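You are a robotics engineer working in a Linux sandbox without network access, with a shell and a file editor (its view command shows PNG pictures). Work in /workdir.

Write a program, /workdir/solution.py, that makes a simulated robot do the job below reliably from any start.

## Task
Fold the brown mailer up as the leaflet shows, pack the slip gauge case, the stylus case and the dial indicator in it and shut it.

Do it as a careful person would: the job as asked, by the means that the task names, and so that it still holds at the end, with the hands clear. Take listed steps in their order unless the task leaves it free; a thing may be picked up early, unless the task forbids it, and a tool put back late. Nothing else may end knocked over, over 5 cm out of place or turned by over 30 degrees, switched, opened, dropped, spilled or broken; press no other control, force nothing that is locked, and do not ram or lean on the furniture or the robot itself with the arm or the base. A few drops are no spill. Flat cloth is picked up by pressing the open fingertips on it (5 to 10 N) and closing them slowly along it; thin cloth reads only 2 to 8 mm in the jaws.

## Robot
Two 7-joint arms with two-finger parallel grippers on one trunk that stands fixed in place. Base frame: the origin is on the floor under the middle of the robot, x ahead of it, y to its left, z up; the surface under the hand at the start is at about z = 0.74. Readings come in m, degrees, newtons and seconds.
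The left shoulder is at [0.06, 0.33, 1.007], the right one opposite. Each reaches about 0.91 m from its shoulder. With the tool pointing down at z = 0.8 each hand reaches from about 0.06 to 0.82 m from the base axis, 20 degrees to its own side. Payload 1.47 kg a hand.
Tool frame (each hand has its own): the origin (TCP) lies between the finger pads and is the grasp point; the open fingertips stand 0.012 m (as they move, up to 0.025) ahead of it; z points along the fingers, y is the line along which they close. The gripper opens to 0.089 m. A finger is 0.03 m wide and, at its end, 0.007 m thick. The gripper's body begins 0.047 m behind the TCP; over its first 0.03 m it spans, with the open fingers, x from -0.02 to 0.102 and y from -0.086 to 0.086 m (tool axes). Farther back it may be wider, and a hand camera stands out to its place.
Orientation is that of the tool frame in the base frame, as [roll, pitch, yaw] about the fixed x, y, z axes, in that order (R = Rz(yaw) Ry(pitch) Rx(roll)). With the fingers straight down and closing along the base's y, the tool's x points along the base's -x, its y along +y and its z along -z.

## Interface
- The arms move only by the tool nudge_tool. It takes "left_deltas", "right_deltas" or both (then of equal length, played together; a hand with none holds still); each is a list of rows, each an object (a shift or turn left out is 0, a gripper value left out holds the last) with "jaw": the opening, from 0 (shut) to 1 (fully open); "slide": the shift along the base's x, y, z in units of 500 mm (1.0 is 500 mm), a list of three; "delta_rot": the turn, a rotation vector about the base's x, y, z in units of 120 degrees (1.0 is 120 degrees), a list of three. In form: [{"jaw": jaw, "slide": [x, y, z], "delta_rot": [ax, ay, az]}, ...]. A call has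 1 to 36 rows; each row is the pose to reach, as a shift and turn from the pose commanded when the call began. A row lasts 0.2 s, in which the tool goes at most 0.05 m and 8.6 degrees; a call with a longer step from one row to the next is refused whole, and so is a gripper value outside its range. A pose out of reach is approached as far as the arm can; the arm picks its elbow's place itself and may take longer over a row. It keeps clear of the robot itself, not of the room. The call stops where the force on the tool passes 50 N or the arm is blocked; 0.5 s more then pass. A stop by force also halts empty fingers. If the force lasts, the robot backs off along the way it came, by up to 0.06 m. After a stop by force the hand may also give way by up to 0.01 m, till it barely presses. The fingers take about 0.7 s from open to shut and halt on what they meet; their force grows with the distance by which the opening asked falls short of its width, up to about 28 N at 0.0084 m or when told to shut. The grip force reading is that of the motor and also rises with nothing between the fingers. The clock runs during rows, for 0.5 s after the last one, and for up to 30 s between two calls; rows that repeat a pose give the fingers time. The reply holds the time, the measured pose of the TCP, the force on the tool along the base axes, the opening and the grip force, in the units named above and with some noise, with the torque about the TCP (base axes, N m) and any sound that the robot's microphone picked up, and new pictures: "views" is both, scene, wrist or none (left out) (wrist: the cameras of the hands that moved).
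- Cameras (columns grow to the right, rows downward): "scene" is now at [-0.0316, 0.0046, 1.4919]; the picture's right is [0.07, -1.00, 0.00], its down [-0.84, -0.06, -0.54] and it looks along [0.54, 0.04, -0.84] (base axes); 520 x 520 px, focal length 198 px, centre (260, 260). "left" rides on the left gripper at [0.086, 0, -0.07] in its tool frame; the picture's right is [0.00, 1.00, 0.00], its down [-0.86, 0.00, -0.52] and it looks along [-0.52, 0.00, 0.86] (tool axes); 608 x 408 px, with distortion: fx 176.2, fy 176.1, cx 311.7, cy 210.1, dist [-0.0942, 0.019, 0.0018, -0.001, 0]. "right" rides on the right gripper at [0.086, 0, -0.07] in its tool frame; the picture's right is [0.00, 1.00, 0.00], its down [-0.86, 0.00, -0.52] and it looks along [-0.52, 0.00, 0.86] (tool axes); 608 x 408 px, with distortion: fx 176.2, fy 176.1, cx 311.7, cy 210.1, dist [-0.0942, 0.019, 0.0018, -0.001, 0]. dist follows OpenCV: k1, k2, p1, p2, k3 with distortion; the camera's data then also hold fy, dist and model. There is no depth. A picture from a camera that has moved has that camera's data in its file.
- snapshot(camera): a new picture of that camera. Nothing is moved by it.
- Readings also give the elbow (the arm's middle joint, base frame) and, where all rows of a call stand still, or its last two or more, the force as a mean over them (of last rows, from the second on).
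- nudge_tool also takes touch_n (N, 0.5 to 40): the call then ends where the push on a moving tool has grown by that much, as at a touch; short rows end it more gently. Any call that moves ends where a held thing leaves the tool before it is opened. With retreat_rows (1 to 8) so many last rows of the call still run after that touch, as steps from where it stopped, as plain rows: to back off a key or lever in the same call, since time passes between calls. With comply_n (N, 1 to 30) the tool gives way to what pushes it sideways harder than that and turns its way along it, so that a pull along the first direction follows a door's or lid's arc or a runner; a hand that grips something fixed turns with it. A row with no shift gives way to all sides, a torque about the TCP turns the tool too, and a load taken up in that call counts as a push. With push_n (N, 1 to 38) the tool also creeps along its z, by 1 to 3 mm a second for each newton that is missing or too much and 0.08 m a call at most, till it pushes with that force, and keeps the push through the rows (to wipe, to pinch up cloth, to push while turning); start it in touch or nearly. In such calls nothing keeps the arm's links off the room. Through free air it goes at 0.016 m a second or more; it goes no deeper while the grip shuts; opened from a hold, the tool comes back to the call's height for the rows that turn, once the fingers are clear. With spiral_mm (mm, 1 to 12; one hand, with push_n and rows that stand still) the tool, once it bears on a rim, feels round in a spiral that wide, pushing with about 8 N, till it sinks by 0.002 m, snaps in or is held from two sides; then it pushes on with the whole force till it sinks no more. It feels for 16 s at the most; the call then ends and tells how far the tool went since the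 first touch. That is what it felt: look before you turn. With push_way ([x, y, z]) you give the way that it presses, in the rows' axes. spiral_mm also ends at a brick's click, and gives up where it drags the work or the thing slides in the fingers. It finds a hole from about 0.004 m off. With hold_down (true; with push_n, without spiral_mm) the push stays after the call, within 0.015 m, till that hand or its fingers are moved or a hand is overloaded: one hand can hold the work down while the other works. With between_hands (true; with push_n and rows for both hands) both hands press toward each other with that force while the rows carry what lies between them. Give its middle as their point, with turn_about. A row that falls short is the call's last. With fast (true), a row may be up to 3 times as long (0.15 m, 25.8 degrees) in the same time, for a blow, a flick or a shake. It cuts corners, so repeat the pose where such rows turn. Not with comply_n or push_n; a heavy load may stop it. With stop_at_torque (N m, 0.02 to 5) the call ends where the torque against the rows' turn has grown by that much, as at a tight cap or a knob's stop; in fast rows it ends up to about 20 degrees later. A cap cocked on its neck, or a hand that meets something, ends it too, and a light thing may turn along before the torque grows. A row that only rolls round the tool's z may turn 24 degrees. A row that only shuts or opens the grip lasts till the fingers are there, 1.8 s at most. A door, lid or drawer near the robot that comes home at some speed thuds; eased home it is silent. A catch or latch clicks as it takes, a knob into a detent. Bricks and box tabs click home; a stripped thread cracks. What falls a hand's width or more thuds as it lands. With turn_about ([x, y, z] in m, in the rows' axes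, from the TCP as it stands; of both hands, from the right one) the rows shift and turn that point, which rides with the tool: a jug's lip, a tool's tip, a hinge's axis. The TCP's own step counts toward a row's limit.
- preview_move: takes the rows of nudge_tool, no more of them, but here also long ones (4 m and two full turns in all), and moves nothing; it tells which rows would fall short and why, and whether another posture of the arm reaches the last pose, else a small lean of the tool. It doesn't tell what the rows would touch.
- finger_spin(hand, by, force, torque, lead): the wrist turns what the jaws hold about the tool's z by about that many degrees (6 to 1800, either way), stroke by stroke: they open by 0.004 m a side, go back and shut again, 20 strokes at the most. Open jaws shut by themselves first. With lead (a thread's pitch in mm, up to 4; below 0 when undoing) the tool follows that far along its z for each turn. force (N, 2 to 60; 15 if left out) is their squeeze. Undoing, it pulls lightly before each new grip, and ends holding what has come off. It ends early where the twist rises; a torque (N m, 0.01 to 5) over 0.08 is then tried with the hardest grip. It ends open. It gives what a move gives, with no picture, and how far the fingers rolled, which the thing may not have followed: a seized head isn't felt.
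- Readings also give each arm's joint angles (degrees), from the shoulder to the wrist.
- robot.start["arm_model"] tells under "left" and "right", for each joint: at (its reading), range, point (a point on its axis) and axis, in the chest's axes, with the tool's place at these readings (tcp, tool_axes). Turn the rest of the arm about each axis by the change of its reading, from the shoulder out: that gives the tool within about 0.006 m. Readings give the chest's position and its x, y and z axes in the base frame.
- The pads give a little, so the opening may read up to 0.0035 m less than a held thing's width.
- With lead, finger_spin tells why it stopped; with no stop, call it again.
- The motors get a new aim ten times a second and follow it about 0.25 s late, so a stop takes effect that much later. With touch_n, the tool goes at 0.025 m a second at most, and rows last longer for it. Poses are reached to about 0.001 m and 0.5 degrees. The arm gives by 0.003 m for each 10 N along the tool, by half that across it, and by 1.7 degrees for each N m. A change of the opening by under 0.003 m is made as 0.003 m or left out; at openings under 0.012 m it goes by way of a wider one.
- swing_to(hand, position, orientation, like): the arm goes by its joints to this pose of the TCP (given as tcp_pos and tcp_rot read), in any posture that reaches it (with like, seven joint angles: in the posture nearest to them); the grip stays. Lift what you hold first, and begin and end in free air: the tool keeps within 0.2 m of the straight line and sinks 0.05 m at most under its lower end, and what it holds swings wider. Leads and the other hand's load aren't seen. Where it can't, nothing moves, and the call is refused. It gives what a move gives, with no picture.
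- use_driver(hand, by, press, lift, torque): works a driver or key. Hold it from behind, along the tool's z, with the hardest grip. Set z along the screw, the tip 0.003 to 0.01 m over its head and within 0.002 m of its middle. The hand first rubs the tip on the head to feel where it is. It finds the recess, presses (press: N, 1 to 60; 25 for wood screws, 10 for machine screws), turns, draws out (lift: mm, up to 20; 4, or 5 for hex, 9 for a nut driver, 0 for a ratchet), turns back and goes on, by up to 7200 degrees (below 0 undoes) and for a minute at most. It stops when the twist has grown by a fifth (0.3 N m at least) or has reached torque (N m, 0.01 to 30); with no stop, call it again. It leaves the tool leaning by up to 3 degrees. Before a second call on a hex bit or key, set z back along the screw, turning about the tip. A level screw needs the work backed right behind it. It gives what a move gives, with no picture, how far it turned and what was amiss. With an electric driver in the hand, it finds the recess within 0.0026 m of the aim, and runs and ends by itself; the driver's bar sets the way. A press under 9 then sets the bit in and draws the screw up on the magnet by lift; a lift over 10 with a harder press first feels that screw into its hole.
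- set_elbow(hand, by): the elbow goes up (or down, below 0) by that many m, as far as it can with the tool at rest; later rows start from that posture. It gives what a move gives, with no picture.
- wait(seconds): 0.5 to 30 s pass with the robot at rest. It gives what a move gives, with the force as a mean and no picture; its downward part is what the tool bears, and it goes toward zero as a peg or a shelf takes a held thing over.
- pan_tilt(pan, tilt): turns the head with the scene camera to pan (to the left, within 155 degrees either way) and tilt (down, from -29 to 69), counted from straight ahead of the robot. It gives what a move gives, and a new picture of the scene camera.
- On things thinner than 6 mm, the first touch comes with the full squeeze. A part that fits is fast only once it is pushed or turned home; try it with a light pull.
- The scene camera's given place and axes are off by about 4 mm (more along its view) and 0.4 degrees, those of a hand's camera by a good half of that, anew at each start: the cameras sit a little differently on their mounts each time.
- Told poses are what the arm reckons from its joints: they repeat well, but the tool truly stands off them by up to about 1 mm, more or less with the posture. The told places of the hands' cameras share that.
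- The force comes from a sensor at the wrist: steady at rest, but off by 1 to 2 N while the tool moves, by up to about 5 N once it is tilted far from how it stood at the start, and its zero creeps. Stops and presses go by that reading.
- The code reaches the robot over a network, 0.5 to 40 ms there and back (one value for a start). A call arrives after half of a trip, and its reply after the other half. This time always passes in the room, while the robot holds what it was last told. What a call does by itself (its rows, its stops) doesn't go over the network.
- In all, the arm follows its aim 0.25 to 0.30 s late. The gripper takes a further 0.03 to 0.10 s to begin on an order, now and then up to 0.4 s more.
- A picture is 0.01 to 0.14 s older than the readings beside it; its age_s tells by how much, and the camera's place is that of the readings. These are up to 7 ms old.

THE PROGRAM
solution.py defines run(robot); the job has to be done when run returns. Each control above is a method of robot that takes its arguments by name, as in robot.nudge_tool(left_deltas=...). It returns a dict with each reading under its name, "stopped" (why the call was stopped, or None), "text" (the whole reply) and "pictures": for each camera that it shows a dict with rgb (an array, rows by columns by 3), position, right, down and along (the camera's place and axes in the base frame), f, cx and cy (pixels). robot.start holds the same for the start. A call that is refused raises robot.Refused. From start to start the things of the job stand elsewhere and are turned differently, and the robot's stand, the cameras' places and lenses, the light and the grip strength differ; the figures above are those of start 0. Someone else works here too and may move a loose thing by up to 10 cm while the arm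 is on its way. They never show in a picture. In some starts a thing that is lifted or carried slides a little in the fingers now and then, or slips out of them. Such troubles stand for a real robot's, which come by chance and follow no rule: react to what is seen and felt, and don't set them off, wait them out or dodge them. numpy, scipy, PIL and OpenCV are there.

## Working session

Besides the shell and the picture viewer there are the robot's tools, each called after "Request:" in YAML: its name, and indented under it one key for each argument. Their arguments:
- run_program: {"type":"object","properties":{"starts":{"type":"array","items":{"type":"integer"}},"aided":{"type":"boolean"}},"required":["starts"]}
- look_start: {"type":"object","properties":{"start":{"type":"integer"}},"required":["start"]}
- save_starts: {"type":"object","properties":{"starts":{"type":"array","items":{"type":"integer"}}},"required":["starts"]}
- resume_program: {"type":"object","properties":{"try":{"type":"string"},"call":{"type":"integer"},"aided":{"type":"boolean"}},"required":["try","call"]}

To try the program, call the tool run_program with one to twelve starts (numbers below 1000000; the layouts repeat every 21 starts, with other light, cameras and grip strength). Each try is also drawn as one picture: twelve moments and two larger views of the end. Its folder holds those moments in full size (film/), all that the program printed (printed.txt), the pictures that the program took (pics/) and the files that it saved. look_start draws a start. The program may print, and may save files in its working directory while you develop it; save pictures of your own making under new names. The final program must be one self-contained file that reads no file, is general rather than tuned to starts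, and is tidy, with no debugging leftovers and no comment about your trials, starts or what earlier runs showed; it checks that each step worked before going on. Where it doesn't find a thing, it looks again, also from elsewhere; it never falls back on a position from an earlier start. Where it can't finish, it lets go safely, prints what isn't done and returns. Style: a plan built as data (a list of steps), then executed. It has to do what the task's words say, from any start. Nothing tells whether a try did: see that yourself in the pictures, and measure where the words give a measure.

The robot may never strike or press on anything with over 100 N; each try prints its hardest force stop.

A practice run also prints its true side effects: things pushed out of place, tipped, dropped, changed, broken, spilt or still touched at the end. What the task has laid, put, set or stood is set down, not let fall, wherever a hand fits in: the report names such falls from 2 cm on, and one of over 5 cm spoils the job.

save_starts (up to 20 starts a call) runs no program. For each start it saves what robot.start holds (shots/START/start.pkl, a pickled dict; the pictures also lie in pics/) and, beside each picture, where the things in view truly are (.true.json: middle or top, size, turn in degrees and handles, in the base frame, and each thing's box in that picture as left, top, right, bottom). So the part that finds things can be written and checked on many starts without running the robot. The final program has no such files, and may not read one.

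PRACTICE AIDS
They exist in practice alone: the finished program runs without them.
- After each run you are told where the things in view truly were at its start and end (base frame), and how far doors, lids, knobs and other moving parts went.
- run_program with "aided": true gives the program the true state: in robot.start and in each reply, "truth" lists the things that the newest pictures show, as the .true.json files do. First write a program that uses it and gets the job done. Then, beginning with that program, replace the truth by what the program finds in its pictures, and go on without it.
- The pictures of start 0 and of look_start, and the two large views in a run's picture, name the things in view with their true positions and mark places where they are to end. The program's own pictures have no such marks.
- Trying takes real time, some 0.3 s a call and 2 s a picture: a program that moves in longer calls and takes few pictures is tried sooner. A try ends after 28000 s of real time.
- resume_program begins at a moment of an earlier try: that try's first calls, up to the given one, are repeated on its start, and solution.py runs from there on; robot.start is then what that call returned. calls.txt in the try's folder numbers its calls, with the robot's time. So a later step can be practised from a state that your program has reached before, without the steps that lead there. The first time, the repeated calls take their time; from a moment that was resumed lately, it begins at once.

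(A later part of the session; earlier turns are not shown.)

```bash
cd /workdir && timeout 100 python3 dev/sum.py 055 | cut -c1-260
```

```text
## 055_start25
0 site [495. -10. -90.] 316 0
1   items {'slip': array([ 516., -474.,  -56.]), 'styl': None, 'dial': array([455., 460., 237.])}
1   items {'slip': array([ 516., -474.,  -56.]), 'styl': None, 'dial': array([455., 460., 237.])}
1   items {'slip': array([ 516., -474.,  -56.]), 'styl': None, 'dial': array([455., 460., 237.])}
1   items {'slip': array([ 516., -473.,  -56.]), 'styl': None, 'dial': array([455., 460., 237.])}
1   items {'slip': array([ 516., -474.,  -56.]), 'styl': None, 'dial': array([454., 460., 237.])}
1   items {'slip': array([ 516., -473.,  -55.]), 'styl': None, 'dial': array([454., 460., 237.])}
3 STOP stopped in row 3 (right hand): the force on the tool passed its limit at 50 N (the readings are from after the stop); the commanded pose is now the measured one
3 <run_path>.Trouble: stopped in row 3 (right hand): the force on the tool passed its limit at 50 N (the readings are from after the stop); the commanded pose is now the measured one
3 failed t173 L(-32,-115,40)F(-0,1,-0)w0 R(-14,52,5)F(0,-0,2)w0 B(-1,11,1;-1) fw=11 
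4 eased t240 L(-29,-7,5)F(-5,-6,24)w0 R(91,181,74)F(1,0,1)w0 B(-5,4,1;3) bw=40 rlw=3 
4   astray right [-1.2 -1.8 -1.7] 0.3 0.4 266.6
16   packed slip gauge case (array([58.,  9., 12.]), -87, 0)
17   packed stylus case (array([19.,  4., 11.]), -88, 0)
18 STOP stopped in row 5 (left hand): the held thing left the tool; the commanded pose is now the measured one
18 <run_path>.Trouble: the dial indicator slipped out of the fingers
18 failed t529 L(-388,-34,30)F(-1,-0,-0)w0 R(289,-41,200)F(0,0,0)w89 B(1,-1,1;-0) 
18   hover dial indicator [455. 376.   0.] None [ 450.  451. -134.] [ -3.   6.  -4. 132.  -1.  52.  -6.]
18   packed dial indicator (array([-31.,  12.,  11.]), -89, 0)
20 NOTE skew -0.4693553639031336
23 entered t648 L(-24,-22,85)F(-1,-2,3)w44 R(93,11,72)F(1,-1,15)w0 B(2,5,1;-1) lid=67 tf=119  QLIM
23 end t659 P(493.2,-10.7,-88.8) front wall~89 back wall~89 lid~87  bw=91 fw=89 lid=91 
23 END real 1418
moves pppsssss walls [91.4, 87.1] errs 1.1,-1.0 0.7,-0.1 0.9,0.3 0.1,-0.0 0.1,0.2 0.6,0.7 0.2,0.0 0.1,0.4 1.0,0.6 0.2,0.1 1.2,0.3 2.1,-1.0 0.7,-0.6 0.8,-0.5 0.8,-0.5 0.7,-0.5 0.7,-0.6 0.6,-0.7 0.9,-0.4 0.8,-0.1
## 055_start26
0 site [495. -10. -90.] 320 0
1   astray right [-1.1 -0.5 -2.5] 0.3 0.4 72.6
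3 STOP stopped in row 3 (right hand): the force on the tool passed its limit at 50 N (the readings are from after the stop); the commanded pose is now the measured one
3 <run_path>.Trouble: stopped in row 3 (right hand): the force on the tool passed its limit at 50 N (the readings are from after the stop); the commanded pose is now the measured one
3 failed t114 L(-32,-125,32)F(-0,1,1)w0 R(-16,52,5)F(-0,-0,2)w0 B(-2,9,1;-1) fw=6 
4 eased t182 L(-30,-6,5)F(-6,-4,22)w0 R(91,181,74)F(1,-0,0)w0 B(-4,6,1;3) bw=41 
16 STOP stopped in row 7 (right hand): the held thing left the tool; the commanded pose is now the measured one
16 <run_path>.Trouble: the slip gauge case slipped out of the fingers
16 failed t405 L(-290,-40,199)F(-0,-0,0)w89 R(332,-27,30)F(0,-0,0)w0 B(0,-3,1;0) riw=89 
16   hover slip gauge case [ 463. -341.    0.] None [ 474. -421.  -49.] [  2.   6.  -3. 131.   0.  52.  -1.]
16   packed slip gauge case (array([59.,  2., 12.]), 90, 0)
17   packed stylus case (array([19.,  8., 11.]), 95, 0)
18   packed dial indicator (array([-35.,   9.,  11.]), -90, 0)
20 NOTE skew -0.22349958477957443
20 tilted t559 L(-86,-20,90)F(2,1,0)w3 R(87,-19,90)F(-1,-1,1)w3 B(-0,5,2;1)t1 liw=89 llw=91 riw=89 rlw=91 rwt=90 
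23 entered t600 L(-24,-22,85)F(-2,-1,3)w44 R(93,11,72)F(2,-1,14)w0 B(-1,7,1;-0) lid=68 riw=89 rwt=90 tf=116  QLIM
23 end t610 P(498.9,-10.7,-89.1) front wall~89 back wall~89 lid~87  bw=91 fw=89 liw=89 lid=91 riw=89 
23 END real 1293
moves ppss walls [90.5, 87.5] errs -0.6,1.0 -0.4,-0.5 -0.4,-1.1 -0.0,-1.7 -0.3,-1.7 -0.2,-1.5 -0.6,-0.9 -0.5,-1.0 -0.5,-1.5 -0.3,-1.2 -0.5,-2.2 0.2,-1.8 0.1,-2.5 0.1,-2.2 0.2,-2.3 0.2,-2.3 0.1,-2.4 0.2,-2.3 0.0,-2.4 0.0,-2.1
## 055_start30
0 site [495. -10. -90.] 312 0
1   hover slip gauge case [ 486. -342.  -47.] None [ 570. -297.  -44.] [   6.    3.   -7.  139.   -4.   36. -131.]
1   items {'slip': array([ 484., -482.,  -56.]), 'styl': None, 'dial': array([544., 448.,  57.])}
1   items {'slip': array([ 485., -483.,  -56.]), 'styl': None, 'dial': array([544., 448.,  57.])}
3 <run_path>.Trouble: the front wall does not stay up
3 failed t139 L(-146,-58,179)F(0,0,-0)w89 R(144,-54,180)F(0,0,0)w89 B(-0,-0,2;-1)  
3 push t163 L(-29,-136,0)F(-2,-13,7)w0 R(-16,47,5)F(3,1,21)w0 B(-1,5,1;-1)  
3   astray left [ 2.5 -0.4  1.8] 0.4 0.8 167.7
16   packed slip gauge case (array([59.,  5., 12.]), 90, 0)
17 STOP stopped in row 6 (right hand): the held thing left the tool; the commanded pose is now the measured one
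17 <run_path>.Trouble: the stylus case slipped out of the fingers
17 failed t461 L(-290,-40,200)F(-0,0,0)w89 R(385,80,32)F(0,1,0)w0 B(-0,-0,1;0) 
17   hover stylus case [ 570. -393.    0.] None [ 636. -454.  -50.] [  7.  26. -15. 104.   6.  61. -11.]
17   packed stylus case (array([21.,  3., 11.]), 90, 0)
18   packed dial indicator (array([-35.,  -3.,  11.]), 90, 0)
20 NOTE skew 0.010668817484997817
23 entered t615 L(-24,-22,85)F(0,-2,5)w44 R(93,11,72)F(1,-1,14)w0 B(-0,6,1;-1) lid=68 tf=117  QLIM
23 end t625 P(494.1,-8.3,-89.5) front wall~89 back wall~89 lid~88  bw=91 fw=89 lid=91 
23 END real 1272
moves ppps walls [90.6, 87.4] errs -1.9,1.3 -0.8,-0.2 -0.1,-0.1 0.1,-0.2 -0.2,-0.0 -0.6,0.2 -0.7,0.3 -0.8,-0.2 -0.9,0.0 -0.1,-0.7 -0.4,-0.0 -1.1,-1.4 1.3,-1.3 -0.5,-0.9 0.1,-0.5 -0.3,-0.4 -0.4,-0.8 -0.1,-0.6 -0.3,-0.5 -0.1,-0.6 -0.3,-0.6
## 055_start35
0 site [495. -10. -90.] 372 0
1 STOP stopped in row 13 (right hand): the held thing left the tool; the commanded pose is now the measured one
1 <run_path>.Trouble: the slip gauge case slipped out of the fingers
1 failed t28 L(-220,-48,227)F(-0,-0,0)w89 R(451,256,28)F(-1,-0,0)w0 B(-2,-1,1;0)  
1 <run_path>.Trouble: the right hand does not come up
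1 failed t35 L(-247,-102,388)F(-0,0,0)w89 R(461,250,235)F(-0,-0,0)w16 B(-2,-1,1;0)  
1 <run_path>.Trouble: the right hand does not come up
1 failed t38 L(-247,-102,388)F(-0,0,0)w89 R(462,249,238)F(-0,-0,-0)w32 B(-2,-1,1;0)  
1 <run_path>.Trouble: the right hand does not come up
1 failed t41 L(-247,-102,388)F(0,0,0)w89 R(462,248,241)F(-0,-0,0)w48 B(-2,-1,1;0)  
1 <run_path>.Trouble: the right hand does not come up
1 failed t44 L(-247,-102,388)F(-0,0,0)w89 R(461,247,248)F(-0,-0,0)w64 B(-2,-1,1;0)  
1 <run_path>.Trouble: the right hand does not come up
1 failed t46 L(-247,-102,388)F(0,0,0)w89 R(462,247,255)F(-0,-0,-0)w80 B(-2,-1,1;0)  
1 END real 110
moves  walls  errs 
## 055_start36
0 site [485. -10. -90.] 316 0
3 <run_path>.Trouble: the front wall does not stay up
3 failed t141 L(-146,-61,180)F(0,-0,-0)w89 R(144,-55,179)F(-0,-0,-0)w89 B(-0,-1,2;0)  
3   astray left [ 2.3 -0.4  2. ] 0.4 0.5 167.6
4 eased t203 L(-29,-6,5)F(-4,-4,22)w0 R(90,181,74)F(-4,1,-3)w0 B(-5,6,1;3) bw=41 
16   packed slip gauge case (array([59.,  2., 12.]), -90, 0)
17   packed stylus case (array([20.,  2., 11.]), 89, 0)
18   hover dial indicator [561. 451. 234.] None [ 495.  471. -124.] [   0.   14.  -12.  125.   -7.   34. -131.]
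18   packed dial indicator (array([-36.,  10.,  11.]), -91, 0)
20 NOTE skew -0.18537925150694434
20 tilted t565 L(-86,-20,90)F(3,2,2)w3 R(86,-19,90)F(-4,-3,-4)w3 B(-1,5,2;0)t1 llw=91 rlw=91 
23 entered t608 L(-25,-22,85)F(2,-0,3)w44 R(94,11,71)F(-1,-1,15)w0 B(-3,6,1;-1) lid=68 tf=118  QLIM
23 end t618 P(488.6,-9.7,-89.5) front wall~89 back wall~89 lid~88  bw=91 fw=89 lid=91 
23 END real 1318
moves ppsss walls [91.0, 87.5] errs -0.9,-2.1 -0.2,-1.5 -0.4,-1.4 -0.8,-1.7 -0.8,-1.0 -0.9,-1.6 -0.3,-0.5 -1.7,-0.9 -1.7,-0.8 -0.4,-1.1 -0.4,-2.3 -1.2,-2.1 1.6,-1.8 -0.7,-2.4 -0.3,-2.1 -0.3,-1.9 -0.5,-2.0 -0.5,-1.9 -0.2,-2.1 -0.5,-1.9
## 055_start40
0 site [495. -10. -90.] 316 0
1   items {'slip': array([ 513., -481.,  -56.]), 'styl': None, 'dial': array([588., 446., 237.])}
1   items {'slip': array([ 513., -480.,  -56.]), 'styl': None, 'dial': array([587., 445., 237.])}
3 <run_path>.Trouble: the front wall does not stay up
3 failed t137 L(-145,-58,180)F(-0,-0,0)w89 R(145,-54,180)F(0,0,-0)w89 B(-0,1,1;-0)  
3   astray left [ 2.4 -0.5  0.8] 0.5 0.1 165.1
4 eased t200 L(-30,-5,5)F(-5,-3,22)w0 R(91,182,74)F(-1,-0,-2)w0 B(-5,7,1;3) bw=41 
16   packed slip gauge case (array([58.,  5., 12.]), 90, 0)
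17   hover stylus case [ 635. -481.  -55.] None [ 571. -531.  -55.] [  -1.   28.  -13.  105.   -1.   41. -137.]
17   packed stylus case (array([18.,  3., 11.]), 90, 0)
18   packed dial indicator (array([-36.,  10.,  11.]), -91, 0)
20 NOTE skew -0.2628856385082514
23 entered t595 L(-25,-21,85)F(-1,-1,3)w44 R(93,12,71)F(1,-3,14)w0 B(-0,5,1;-1) lid=66 tf=119  QLIM
23 end t606 P(497.0,-5.7,-89.3) front wall~89 back wall~89 lid~88  bw=91 fw=89 lid=91 
23 END real 1297
moves ppps walls [88.9, 86.2] errs -1.1,1.9 -0.3,1.0 -0.1,1.3 -0.0,1.4 -0.0,0.4 0.1,0.3 -0.3,1.4 -0.4,1.6 0.1,1.6 -0.2,0.8 -0.6,0.5 -0.9,1.1 0.6,-0.2 0.5,-0.1 0.8,0.2 0.7,0.2 0.4,0.0 0.4,0.0 0.1,-0.0 0.7,0.2
## 055_start42
0 site [495. -10. -90.] 312 0
3 <run_path>.Trouble: the front wall does not stay up
3 failed t128 L(-144,-58,181)F(-0,0,0)w89 R(146,-54,180)F(0,0,0)w89 B(-1,-0,1;-0)  
4 eased t191 L(-29,-6,5)F(-5,-4,22)w0 R(91,182,76)F(-1,5,-6)w0 B(-5,5,1;3) bw=40 
4 bent t205 L(-186,-10,13)F(-2,-9,28)w0 R(90,-58,91)F(-2,7,-4)w0 B(-2,-4,2;-1) lbe=-4 rbe=-3 rlw=4 
5 squeezed t240 L(-36,-62,38)F(0,-2,0)w3 R(70,-61,33)F(-2,6,-6)w7 B(-2,0,2;0)t1 bw=74 fw=88 rfe=172 
5 squeezed t251 L(-37,-62,37)F(-3,-2,-0)w3 R(71,62,34)F(2,6,-4)w6 B(-4,0,2;0) bw=88 fw=88 lid=-2 rbe=172 rlw=-6 
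16   packed slip gauge case (array([59.,  3., 12.]), 90, 0)
17   packed stylus case (array([20.,  1., 11.]), -90, 0)
18   packed dial indicator (array([-36.,  -4.,  11.]), 91, 0)
19 pinched t524 L(-107,38,146)F(-3,-0,1)w3 R(107,38,146)F(3,0,0)w3 B(-1,2,1;3) llw=47 riw=89 rlw=53 
20 NOTE skew 2.405147085610622
23 entered t567 L(-24,-21,85)F(-0,-1,3)w45 R(93,11,71)F(1,2,14)w0 B(-1,7,1;-1) lid=66 riw=89 rwt=90 tf=118  QLIM
23 end t577 P(495.0,-8.7,-88.8) front wall~89 back wall~89 lid~88  bw=91 fw=89 lid=91 riw=89 
23 END real 1199
moves ppps walls [88.8, 86.4] errs -1.3,0.7 -1.3,-1.1 -0.6,-0.4 -0.9,-0.6 -1.6,-0.8 -1.6,-0.7 -1.0,-1.0 -1.4,-0.8 -1.3,-0.6 -0.3,-1.2 -0.6,-1.5 -2.8,-2.4 0.6,-1.8 -0.3,-2.3 -0.5,-2.2 0.1,-2.0 -0.4,-2.1 -0.4,-2.0 -0.4,-2.3 -0.4,-2.0
## 055_start43
0 site [495. -10. -90.] 364 0
15 Refused: it found no way there; nothing moved
15 failed t377 L(-275,-75,375)F(0,-0,0)w0 R(95,-25,345)F(-0,-0,-0)w24 B(0,0,1;0) riw=89 rwt=90 
16   packed slip gauge case (array([59.,  2., 12.]), -90, 0)
17 STOP stopped in row 7 (right hand): the held thing left the tool; the commanded pose is now the measured one
17 <run_path>.Trouble: the stylus case slipped out of the fingers
17 failed t432 L(-289,-40,200)F(0,0,0)w89 R(346,17,32)F(0,-1,-0)w0 B(0,-0,1;-0) riw=89 rwt=90 
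17   hover stylus case [ 508. -354.    0.] None [ 565. -425.  134.] [  6.  14.  -9. 121.   2.  55.  -5.]
17   packed stylus case (array([19.,  3., 11.]), -90, 0)
18   packed dial indicator (array([-33.,   8.,  11.]), -85, 0)
20 NOTE skew -0.6722483850348198
23 entered t584 L(-24,-21,85)F(-0,-2,4)w44 R(93,13,72)F(1,-1,15)w0 B(0,7,1;-1) lid=67 riw=90 rwt=90 tf=116  QLIM
23 end t594 P(499.3,-9.3,-89.2) front wall~89 back wall~89 lid~88  bw=91 fw=89 lid=91 riw=89 
23 END real 1235
moves pppss walls [88.9, 86.3] errs -4.0,0.3 -0.7,-0.5 -0.8,-0.1 -1.0,0.0 0.4,-0.3 -0.5,-0.2 -0.6,0.0 1.0,-0.1 -0.3,-0.4 0.9,-0.1 -0.6,-0.6 0.0,-0.5 0.2,-0.5 0.1,-0.5 0.1,-0.6 0.4,-0.5 0.4,-0.6 0.1,-0.6 0.1,-0.6
## 055_start48
0 site [495. -10. -90.] 316 0
1 STOP stopped in row 5 (left hand): the held thing left the tool; the commanded pose is now the measured one
1 <run_path>.Trouble: the dial indicator slipped out of the fingers
1 failed t48 L(-194,346,26)F(0,0,0)w0 R(130,-157,227)F(0,0,-0)w89 B(1,0,1;-0)  
1   astray right [-1.6  0.3 -3.1] 0.4 0.6 115.3
3 <run_path>.Trouble: the front wall does not stay up
3 failed t168 L(-145,-60,180)F(0,0,-0)w89 R(145,-56,180)F(-0,0,-0)w89 B(0,-1,1;-0)  
16   packed slip gauge case (array([59.,  2., 12.]), -90, 0)
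17   packed stylus case (array([20.,  2., 11.]), -90, 0)
18   packed dial indicator (array([-35.,   7.,  11.]), -90, 0)
19 bitten t561 L(-116,52,146)F(-2,0,0)w23 R(117,53,146)F(2,1,-0)w21 B(6,1,2;-0) llw=17 rlw=19 
20 NOTE skew -1.6669445422950417
23 entered t614 L(-25,-22,84)F(0,-1,1)w44 R(93,12,71)F(0,-1,14)w0 B(1,5,1;-1) lid=68 tf=118  QLIM
23   astray left [-5.1  0.4 -6.3] 1.0 0.1 623.3
23 end t625 P(500.4,-8.1,-89.3) front wall~89 back wall~89 lid~88  bw=91 fw=89 lid=91 
23 END real 1273
moves pppss walls [89.3, 86.2] errs -0.2,0.6 0.3,-0.5 0.2,-1.2 0.3,-1.1 0.5,-0.5 0.5,-0.4 1.5,-0.8 0.4,-0.4 0.4,-0.3 0.3,-0.9 1.0,-0.4 1.2,-1.9 1.1,-1.2 1.5,-1.8 1.4,-1.8 1.4,-1.8 1.4,-1.7 1.5,-1.8 1.7,-1.7 1.6,-1.5
## 055_start52
0 site [495. -10. -90.] 312 0
3 <run_path>.Trouble: the front wall does not stay up
3 failed t140 L(-145,-59,180)F(0,0,-0)w89 R(145,-54,180)F(-0,-0,0)w89 B(-0,-0,1;0)  
3   astray left [2.1 0.9 1.5] 0.5 0.5 168.3
4 eased t204 L(-30,-7,5)F(-6,-5,23)w0 R(92,180,73)F(1,1,-1)w0 B(-4,4,1;3) bw=39 rlw=3 
4   astray right [-2.5  0.3 -1.7] 0.2 1.2 228.5
16   packed slip gauge case (array([58.,  4., 12.]), -90, 0)
17   packed stylus case (array([20.,  3., 11.]), -90, 0)
18   packed dial indicator (array([-36.,   9.,  11.]), -89, 0)
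20 NOTE skew -0.9187666421831295
23 entered t585 L(-24,-21,85)F(-1,-1,4)w44 R(93,12,72)F(1,-1,14)w0 B(-1,7,1;-1) lid=67 tf=117  QLIM
23 end t596 P(502.5,-9.3,-89.9) front wall~89 back wall~89 lid~87  bw=91 fw=89 lid=91 
23 END real 1240
moves pppss walls [90.1, 86.6] errs -0.4,-1.2 0.1,-0.6 -0.3,-0.0 -0.5,-0.0 -0.6,-0.7 -0.1,-0.5 0.6,-1.2 -0.1,-0.6 -0.4,-0.6 0.3,-0.5 -0.3,-1.1 1.2,-1.1 0.0,-0.4 0.3,-1.2 0.4,-1.2 0.3,-1.2 0.5,-1.1 0.5,-1.0 0.3,-1.1 0.2,-1.2
## 055_start55
0 site [470. -60. -90.] 312 0
1   hover dial indicator [436. 216.  99.] None [356. 198. 104.] [ 11.  -2.   5. 144.   4.  37. -68.]
3 <run_path>.Trouble: the front wall does not stay up
3 failed t160 L(-146,-60,180)F(0,0,-0)w89 R(145,-56,180)F(0,0,0)w89 B(2,-0,1;-0)  
4 eased t223 L(-30,-6,5)F(-4,-4,22)w0 R(90,181,75)F(-1,-1,0)w0 B(-4,4,1;3) bw=40 rlw=3 
16   packed slip gauge case (array([23.,  4., 12.]), -90, 0)
16   astray right [-1.7 -2.2 -3.2] 0.3 0.7 485.2
16   packed slip gauge case (array([57.,  3., 12.]), -93, 0)
17   packed stylus case (array([20.,  8., 11.]), 87, 0)
18   packed dial indicator (array([-36.,  -6.,  11.]), 91, 0)
19 bitten t565 L(-116,52,146)F(0,-1,-2)w22 R(116,52,147)F(1,1,1)w20 B(5,3,2;-1) llw=19 rlw=20 
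19 pinched t567 L(-107,38,146)F(-1,-1,-0)w3 R(107,38,147)F(3,0,1)w3 B(1,3,2;-4) llw=54 rlw=46 
20 NOTE skew -3.8197365320268517
23 tucked t610 L(-25,-16,103)F(1,-5,2)w43 R(94,11,72)F(1,-1,15)w0 B(-0,8,1;-1) lid=58 tf=117 
23 entered t612 L(-24,-22,84)F(1,-4,3)w44 R(94,11,72)F(1,-2,15)w0 B(-0,8,1;-1) lid=69 tf=115  QLIM
23 turned t613 L(-26,-39,99)F(0,0,3)w69 R(94,11,72)F(1,-2,15)w0 B(-0,8,1;-1) lid=70 tf=103 
23 pressed t618 L(-25,-39,66)F(0,4,8)w71 R(94,11,72)F(1,-2,15)w0 B(-0,8,1;-1) lid=91 tf=89 
23 end t622 P(479.6,-57.3,-89.8) front wall~89 back wall~89 lid~87  bw=91 fw=89 lid=91 
23 END real 1296
moves pppss walls [88.9, 87.2] errs 0.2,-1.2 1.8,-0.8 1.7,-0.1 1.9,-0.3 1.4,-0.6 1.1,-0.5 1.5,-0.6 0.4,-0.3 0.5,0.2 1.2,-0.9 1.3,-0.8 1.6,-1.0 1.3,-1.6 1.8,-1.7 1.9,-1.3 1.9,-1.6 2.0,-1.5 2.0,-1.5 1.9,-1.5 2.0,-1.4 1.6,-1.4
## 055_start59
0 site [495. -10. -90.] 408 0
1   items {'slip': array([ 475., -322.,  -93.]), 'styl': None, 'dial': array([603., 331., 312.])}
1   items {'slip': array([ 475., -323.,  -94.]), 'styl': None, 'dial': array([586., 456., 240.])}
1   items {'slip': array([ 483., -487.,  -58.]), 'styl': None, 'dial': array([587., 456., 240.])}
1   items {'slip': array([ 483., -487.,  -58.]), 'styl': None, 'dial': array([587., 457., 240.])}
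3 STOP stopped in row 2 (right hand): the force on the tool passed its limit at 50 N (the readings are from after the stop); the commanded pose is now the measured one
3 <run_path>.Trouble: stopped in row 2 (right hand): the force on the tool passed its limit at 50 N (the readings are from after the stop); the commanded pose is now the measured one
3 failed t117 L(-31,-123,33)F(0,-0,-0)w0 R(-16,50,6)F(1,-1,2)w0 B(-1,9,2;-1)  
3   astray left [ 2.5 -0.6  1.2] 0.3 0.4 149.7
4 eased t184 L(-30,-7,5)F(-5,-5,23)w0 R(92,181,74)F(2,2,0)w0 B(-3,4,1;3) bw=40 
16   packed slip gauge case (array([58.,  4., 12.]), -90, 0)
17   packed stylus case (array([20.,  3., 11.]), 90, 0)
18   packed dial indicator (array([-34.,   9.,  11.]), -88, 0)
20 NOTE skew -0.7915941684776868
20 tilted t518 L(-86,-20,88)F(5,0,3)w3 R(87,-19,90)F(-4,1,-0)w3 B(0,5,2;-0) llw=90 riw=89 rlw=91 
23 tucked t556 L(-25,-15,102)F(0,-4,3)w43 R(94,12,72)F(1,-0,14)w0 B(0,8,1;-1) lid=58 riw=89 rwt=90 tf=118 
23 entered t558 L(-25,-21,85)F(2,-1,4)w44 R(94,12,72)F(1,-1,16)w0 B(0,8,1;-1) lid=67 riw=89 rwt=90 tf=117  QLIM
23 turned t560 L(-25,-38,98)F(-0,1,3)w70 R(94,12,72)F(1,0,14)w0 B(0,8,1;-1) lid=69 riw=89 rwt=90 tf=103 
23 pressed t565 L(-24,-39,68)F(-1,4,9)w72 R(94,12,72)F(1,0,15)w0 B(0,8,1;-1) lid=91 riw=89 tf=89 
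23 <run_path>.Trouble: the lid does not stay shut
23 failed t568 L(-111,-66,201)F(0,-0,0)w70 R(189,-11,205)F(1,1,-0)w0  lid=91 riw=89 
23 END real 1185
moves ppps walls [90.0, 87.9] errs -0.6,1.2 0.7,-0.4 0.9,-0.3 1.0,-0.4 0.8,-0.1 1.4,-0.4 0.6,-0.5 0.5,-0.4 0.8,0.4 0.8,-0.0 1.7,1.9 0.5,-0.1 0.8,-0.6 1.1,-0.8 1.0,-0.4 0.9,-0.6 1.1,-0.5 1.1,-0.4 1.0,-0.2
```

```bash
cd /workdir && diff /tmp/e_job_051.py src/e_job.py | grep -n -A12 -B6 "first, last" | head -60; for d in runs/05[0-5]* runs/04[5-9]*; do echo "# $d"; grep -E "^(push|arc) " $d/log.txt 2>/dev/null | cut -c1-130; done | head -150
```

```text
10-> 
11-42c46
12-<         return carry(np.linalg.inv(lying(self.place)), p + R[:, 2] * tips_ahead(self.arms.opening(hand)))
13----
14->         return self.local(p + R[:, 2] * tips_ahead(self.arms.opening(hand)))
15-306c310
16:<             for first, last in ((0, 12), (12, 27), (27, 45), (45, 66)):
17----
18:>             for first, last in ((0, 30), (30, 62)):
19-552c556
20-<             seen = fit_item(self.eyes.views(hand), item, place)
21----
22->             seen = fit_item(self.eyes.views(hand), item, self.parts(), place)
23-596c600,601
24-<         item = ITEMS[name]
25----
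26->         item, idle = ITEMS[name], OTHER[self.hand_for(self.lying[name])]
27->         self.go(idle, self.aside(idle))
28-604,605c609,612
29-<         self.go(hand, self.shifted(hand, 28 * UP), *self.round_to(hand, held(s * 260, -30, 28)), held(s * 180, -15, 28), held(s * 170, -10, 84),
30-<                 held(item.berth, -3, 84, item.lean), held(item.berth, y, 65, item.lean), held(item.berth, y, 26, item.lean), step=30)
# runs/050_start21
# runs/051_start12
push t160 L(-30,-136,1)F(-1,-11,6)w0 R(-17,48,5)F(2,0,21)w0 B(-3,4,1;0)  
arc t165 L(-30,-88,62)F(-3,-6,8)w0 R(-16,53,5)F(2,6,21)w0 B(-3,11,1;-1) fw=67 
# runs/051_start13
push t121 L(-30,-136,0)F(-1,-9,2)w0 R(-16,49,4)F(2,2,20)w0 B(-0,6,1;-0)  
arc t127 L(-29,-87,62)F(0,1,0)w0 R(-16,52,4)F(0,5,22)w0 B(-0,9,1;-0) fw=32 
# runs/051_start14
push t104 L(-30,-135,1)F(-2,-12,6)w0 R(-16,49,4)F(2,1,21)w0 B(-2,6,1;-0)  
arc t110 L(-30,-72,45)F(0,0,0)w0 R(-16,53,4)F(2,4,23)w0 B(-3,13,1;-0) fw=8 
push t144 L(-30,-135,0)F(-2,-12,6)w0 R(-15,48,4)F(2,-0,20)w0 B(-1,5,1;-0)  
arc t149 L(-29,-84,54)F(1,-4,1)w0 R(-15,49,4)F(1,2,22)w0 B(-2,7,1;-0) fw=78 
# runs/051_start15
push t122 L(-30,-136,1)F(-2,-12,6)w0 R(-16,48,5)F(1,1,22)w0 B(-2,5,1;-1)  
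arc t127 L(-30,-71,44)F(-0,0,0)w0 R(-16,53,5)F(2,4,23)w0 B(-2,12,1;-2) fw=6 
push t161 L(-32,-135,1)F(-2,-12,6)w0 R(-17,48,5)F(2,1,20)w0 B(-1,6,1;-0)  
arc t166 L(-31,-85,55)F(1,-3,1)w0 R(-16,50,5)F(2,3,22)w0 B(-1,9,1;-0) fw=76 
# runs/051_start16
push t116 L(-30,-136,0)F(-2,-12,4)w0 R(-17,49,4)F(3,2,21)w0 B(-1,6,1;0)  
arc t121 L(-31,-87,59)F(-0,-0,-0)w0 R(-16,53,4)F(1,6,21)w0 B(-1,9,1;-1) fw=29 
# runs/051_start19
push t114 L(-30,-136,0)F(-1,-11,5)w0 R(-17,48,4)F(2,1,20)w0 B(-2,5,1;0)  
push t156 L(-30,-138,0)F(-2,-11,7)w0 R(-16,47,4)F(3,-2,22)w0 B(-1,3,1;1)  
arc t162 L(-29,-88,56)F(-0,-4,2)w0 R(-16,51,4)F(1,4,22)w0 B(-1,7,1;-0) fw=73 
# runs/051_start2
push t120 L(-31,-137,-0)F(-3,-12,6)w0 R(-16,48,5)F(2,2,21)w0 B(-2,5,1;-0)  
arc t125 L(-31,-89,62)F(-3,-6,6)w0 R(-15,52,4)F(2,5,22)w0 B(-2,10,1;-1) fw=69 
# runs/051_start34
push t142 L(-30,-137,0)F(-1,-11,4)w0 R(-16,48,4)F(1,1,21)w0 B(-1,5,1;-0)  
arc t147 L(-31,-86,60)F(0,0,0)w0 R(-15,53,5)F(1,6,21)w0 B(-1,9,1;-0) fw=30 
# runs/051_start5
# runs/051_start9
push t103 L(-30,-137,0)F(-3,-11,5)w0 R(-17,47,5)F(2,0,21)w0 B(-3,5,1;-0)  
arc t109 L(-30,-71,44)F(-0,-0,0)w0 R(-16,51,5)F(2,4,22)w0 B(-3,11,1;-1) fw=4 
push t152 L(-31,-136,0)F(-2,-11,4)w0 R(-17,48,5)F(2,1,21)w0 B(-2,5,1;-1)  
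arc t158 L(-29,-86,56)F(-1,-4,2)w0 R(-16,51,5)F(2,4,21)w0 B(-2,8,1;-1) fw=75 
# runs/052_start34
# runs/053_start2
# runs/054_start9
# runs/055_start25
push t170 L(-30,-134,-0)F(-1,-11,4)w0 R(-16,49,4)F(2,1,21)w0 B(0,7,1;-1)  
push t202 L(-30,-133,-0)F(-3,-12,5)w0 R(-17,49,4)F(2,2,21)w0 B(-1,6,1;-0)  
arc t204 L(-30,-88,52)F(-0,-3,-1)w0 R(-17,49,4)F(2,1,22)w0 B(-1,7,1;-0) fw=75 
# runs/055_start26
push t112 L(-30,-138,0)F(-2,-11,8)w0 R(-16,47,4)F(2,-1,21)w0 B(-1,2,1;-0)  
push t142 L(-31,-135,1)F(-2,-10,4)w0 R(-16,49,4)F(2,1,21)w0 B(-1,6,1;-0)  
arc t144 L(-31,-94,55)F(0,-4,-0)w0 R(-16,49,4)F(2,1,23)w0 B(-1,6,1;-0) fw=70 
# runs/055_start30
push t125 L(-30,-135,0)F(-1,-11,5)w0 R(-17,49,5)F(3,0,22)w0 B(-1,6,1;-0)  
arc t128 L(-30,-87,54)F(0,-0,-0)w0 R(-17,52,5)F(2,3,22)w0 B(-1,10,1;-1) fw=8 
push t163 L(-29,-136,0)F(-2,-13,7)w0 R(-16,47,5)F(3,1,21)w0 B(-1,5,1;-1)  
arc t166 L(-30,-94,54)F(-0,-3,-1)w0 R(-17,48,5)F(2,1,22)w0 B(-1,6,1;-1) fw=70 
# runs/055_start35
# runs/055_start36
push t127 L(-30,-137,1)F(-2,-11,6)w0 R(-17,48,5)F(2,1,21)w0 B(-1,4,1;0)  
arc t130 L(-30,-89,54)F(-0,0,-0)w0 R(-17,51,5)F(1,5,22)w0 B(-3,9,1;-1) fw=9 
push t163 L(-31,-137,1)F(-2,-12,5)w0 R(-17,48,5)F(2,1,21)w0 B(-2,3,1;0)  
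arc t166 L(-31,-94,53)F(-1,-3,-2)w0 R(-17,48,5)F(2,2,21)w0 B(-2,4,2;-1) fw=71 
# runs/055_start40
push t122 L(-31,-135,-0)F(-2,-12,6)w0 R(-17,49,5)F(2,-0,21)w0 B(-2,7,1;0)  
arc t125 L(-30,-87,53)F(-0,-0,0)w0 R(-17,52,5)F(1,3,22)w0 B(-2,11,1;-1) fw=8 
push t161 L(-31,-134,-0)F(-2,-11,4)w0 R(-17,48,5)F(2,0,22)w0 B(-2,7,1;-0)  
arc t164 L(-31,-92,55)F(-0,-3,-1)w0 R(-17,48,5)F(2,1,21)w0 B(-2,7,1;-0) fw=71 
# runs/055_start42
push t115 L(-30,-137,0)F(-2,-11,4)w0 R(-15,48,5)F(2,1,22)w0 B(-2,5,1;-0)  
arc t117 L(-30,-87,53)F(0,0,0)w0 R(-15,51,4)F(1,5,21)w0 B(-2,9,1;-1) fw=8 
push t152 L(-30,-136,0)F(-2,-11,4)w0 R(-17,48,5)F(2,-0,21)w0 B(-1,4,1;-0)  
arc t154 L(-30,-92,54)F(-0,-4,0)w0 R(-17,49,5)F(2,0,21)w0 B(-2,6,1;-0) fw=72 
# runs/055_start43
push t128 L(-30,-135,-0)F(-2,-10,3)w0 R(-15,48,5)F(2,0,22)w0 B(-1,7,1;-0)  
arc t130 L(-31,-92,57)F(0,-0,0)w0 R(-15,51,4)F(1,4,22)w0 B(-2,10,1;-1) fw=25 
# runs/055_start48
push t154 L(-29,-136,1)F(-3,-12,7)w0 R(-16,47,4)F(2,-0,22)w0 B(-0,5,1;-0)  
arc t157 L(-29,-88,53)F(-0,-0,0)w0 R(-16,50,4)F(1,4,22)w0 B(-1,9,1;-1) fw=9 
push t191 L(-30,-135,1)F(-1,-11,4)w0 R(-15,48,4)F(1,1,21)w0 B(-0,5,1;-0)  
arc t194 L(-30,-91,54)F(1,-3,-2)w0 R(-15,49,4)F(1,1,21)w0 B(-0,6,1;-0) fw=72 
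# runs/055_start52
push t126 L(-30,-135,0)F(-1,-10,5)w0 R(-17,49,4)F(2,-0,22)w0 B(-1,5,1;0)  
arc t128 L(-30,-85,52)F(0,0,0)w0 R(-16,52,4)F(1,3,21)w0 B(-2,10,1;-1) fw=7 
push t164 L(-30,-135,1)F(-2,-11,5)w0 R(-15,48,4)F(3,-0,23)w0 B(-2,6,1;0)  
arc t167 L(-30,-92,54)F(-1,-3,-0)w0 R(-16,49,4)F(2,2,22)w0 B(-2,7,1;-1) fw=71 
# runs/055_start55
push t146 L(-30,-136,0)F(-2,-12,4)w0 R(-16,48,5)F(2,1,21)w0 B(0,5,1;-0)  
arc t148 L(-30,-87,53)F(-0,-0,-0)w0 R(-16,51,5)F(2,3,22)w0 B(0,9,1;-1) fw=9 
push t182 L(-31,-136,0)F(-1,-12,5)w0 R(-17,47,5)F(2,0,21)w0 B(1,5,1;-0)  
arc t185 L(-31,-92,54)F(0,-4,-1)w0 R(-17,48,4)F(2,1,22)w0 B(0,6,1;-0) fw=72 
# runs/055_start59
push t115 L(-31,-135,-1)F(-1,-11,2)w0 R(-17,48,5)F(3,2,20)w0 B(-1,7,2;-1) fw=-3 
push t145 L(-32,-135,-1)F(-1,-10,2)w0 R(-16,48,4)F(4,1,22)w0 B(-1,6,1;0)  
arc t148 L(-31,-93,55)F(0,-3,-1)w0 R(-16,49,4)F(3,2,21)w0 B(-1,7,1;-1) fw=70 
# runs/045_start13
push t110 L(-30,-138,-0)F(-2,-11,5)w0 R(-16,47,4)F(3,0,22)w0 B(-0,4,1;-0)  
arc t116 L(-30,-90,62)F(-2,-5,6)w0 R(-16,52,4)F(2,5,22)w0 B(-1,9,1;-1) fw=69 
# runs/045_start18
push t168 L(-31,-135,-1)F(-2,-11,4)w0 R(-16,49,4)F(2,2,20)w0 B(-2,7,2;-0)  
arc t174 L(-30,-86,60)F(-0,0,0)w0 R(-16,52,5)F(1,5,22)w0 B(-2,10,1;-0) fw=29 
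# runs/045_start4
push t161 L(-31,-138,0)F(-2,-12,6)w0 R(-16,48,4)F(2,-0,20)w0 B(-2,4,1;0)  
arc t167 L(-30,-76,45)F(0,0,-0)w0 R(-15,53,5)F(1,5,22)w0 B(-2,11,1;-1) fw=8 
push t191 L(-30,-136,0)F(-1,-11,5)w0 R(-16,48,4)F(2,-0,21)w0 B(-1,5,1;0)  
arc t197 L(-29,-84,53)F(1,-3,-1)w0 R(-16,50,4)F(1,1,21)w0 B(-1,7,1;0) fw=78 
# runs/046_start13
# runs/046_start21
push t99 L(-29,-136,0)F(-1,-10,4)w0 R(-16,48,4)F(2,1,21)w0 B(-0,5,1;-0)  
arc t104 L(-29,-68,40)F(0,0,0)w0 R(-15,51,4)F(2,4,22)w0 B(-1,11,1;-1) fw=5 
push t128 L(-31,-135,-0)F(-1,-11,4)w0 R(-16,48,4)F(2,-0,22)w0 B(-1,7,1;-0)  
arc t133 L(-29,-84,56)F(1,-4,2)w0 R(-16,50,4)F(0,4,21)w0 B(-1,9,1;-0) fw=77 
# runs/046_start22
push t124 L(-30,-135,0)F(-2,-12,6)w0 R(-16,48,4)F(2,0,22)w0 B(-1,6,1;-1)  
arc t129 L(-30,-86,60)F(-0,-0,0)w0 R(-15,52,4)F(1,5,22)w0 B(-1,11,1;-1) fw=30 
# runs/046_start27
push t109 L(-31,-135,-0)F(-2,-11,2)w0 R(-16,48,5)F(2,-0,21)w0 B(-2,6,1;-1)  
arc t115 L(-29,-88,62)F(1,0,0)w0 R(-15,52,5)F(2,4,21)w0 B(-2,10,1;-1) fw=41 
# runs/046_start31
push t129 L(-30,-135,0)F(-2,-11,5)w0 R(-16,48,4)F(2,1,22)w0 B(-1,6,1;-0)  
arc t135 L(-30,-87,60)F(0,0,0)w0 R(-16,52,4)F(1,6,21)w0 B(-1,10,1;-1) fw=29 
# runs/046_start34
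push t110 L(-30,-136,0)F(-1,-12,6)w0 R(-16,49,5)F(3,1,22)w0 B(-2,5,1;0)  
arc t115 L(-30,-73,44)F(0,0,0)w0 R(-16,53,5)F(1,5,21)w0 B(-3,11,1;-1) fw=7 
push t138 L(-30,-136,0)F(-2,-11,5)w0 R(-16,48,4)F(1,0,21)w0 B(-1,5,1;0)  
arc t143 L(-29,-84,55)F(-0,-4,2)w0 R(-16,50,4)F(1,3,22)w0 B(-1,8,1;0) fw=77 
# runs/046_start38
push t136 L(-32,-137,-2)F(-1,-10,1)w0 R(-16,49,5)F(3,2,21)w0 B(-3,4,2;0) fw=-3 
arc t142 L(-31,-89,60)F(0,0,0)w0 R(-16,52,5)F(2,6,21)w0 B(-3,7,1;-1) fw=29 
# runs/046_start46
push t185 L(-29,-136,0)F(-2,-11,8)w0 R(-16,47,4)F(2,-1,21)w0 B(-1,5,1;0)  
arc t190 L(-29,-87,60)F(-0,-0,1)w0 R(-16,51,4)F(2,3,23)w0 B(-1,10,1;-1) fw=27 
# runs/047_start11
push t133 L(-30,-136,0)F(-1,-12,5)w0 R(-16,49,4)F(2,0,21)w0 B(-2,6,1;0)  
arc t138 L(-29,-87,60)F(0,-0,-0)w0 R(-16,53,4)F(2,4,23)w0 B(-2,10,1;-1) fw=28 
# runs/047_start12
push t167 L(-30,-137,1)F(-1,-11,5)w0 R(-16,48,5)F(2,1,21)w0 B(-2,4,1;-0)  
arc t172 L(-30,-89,63)F(-3,-6,6)w0 R(-16,53,5)F(1,6,21)w0 B(-2,9,1;-0) fw=70 
# runs/047_start13
# runs/047_start14
push t100 L(-31,-136,0)F(-1,-11,5)w0 R(-16,49,4)F(2,0,21)w0 B(-1,5,1;0)  
arc t106 L(-30,-89,62)F(-1,-6,6)w0 R(-16,53,4)F(1,5,21)w0 B(-1,10,1;-1) fw=68 
# runs/047_start2
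push t115 L(-29,-136,0)F(-3,-11,4)w0 R(-17,49,4)F(2,1,20)w0 B(-2,6,1;-0)  
arc t120 L(-29,-88,60)F(-1,0,-0)w0 R(-17,52,4)F(1,5,22)w0 B(-2,10,1;-1) fw=29 
# runs/047_start21
push t98 L(-31,-135,0)F(-1,-10,2)w0 R(-16,49,4)F(2,1,22)w0 B(-1,6,1;-0)  
arc t104 L(-30,-87,62)F(-2,-5,6)w0 R(-16,52,5)F(1,6,22)w0 B(-0,10,1;-1) fw=70 
# runs/047_start3
push t141 L(-29,-138,1)F(-2,-12,8)w0 R(-16,48,4)F(2,0,21)w0 B(-3,4,1;0)  
arc t146 L(-30,-90,62)F(-3,-6,7)w0 R(-16,53,4)F(1,6,21)w0 B(-2,10,1;-1) fw=68 
# runs/047_start34
push t132 L(-30,-138,0)F(-2,-12,6)w0 R(-16,47,4)F(2,1,20)w0 B(-1,3,1;-0)  
# runs/047_start5
# runs/047_start7
```

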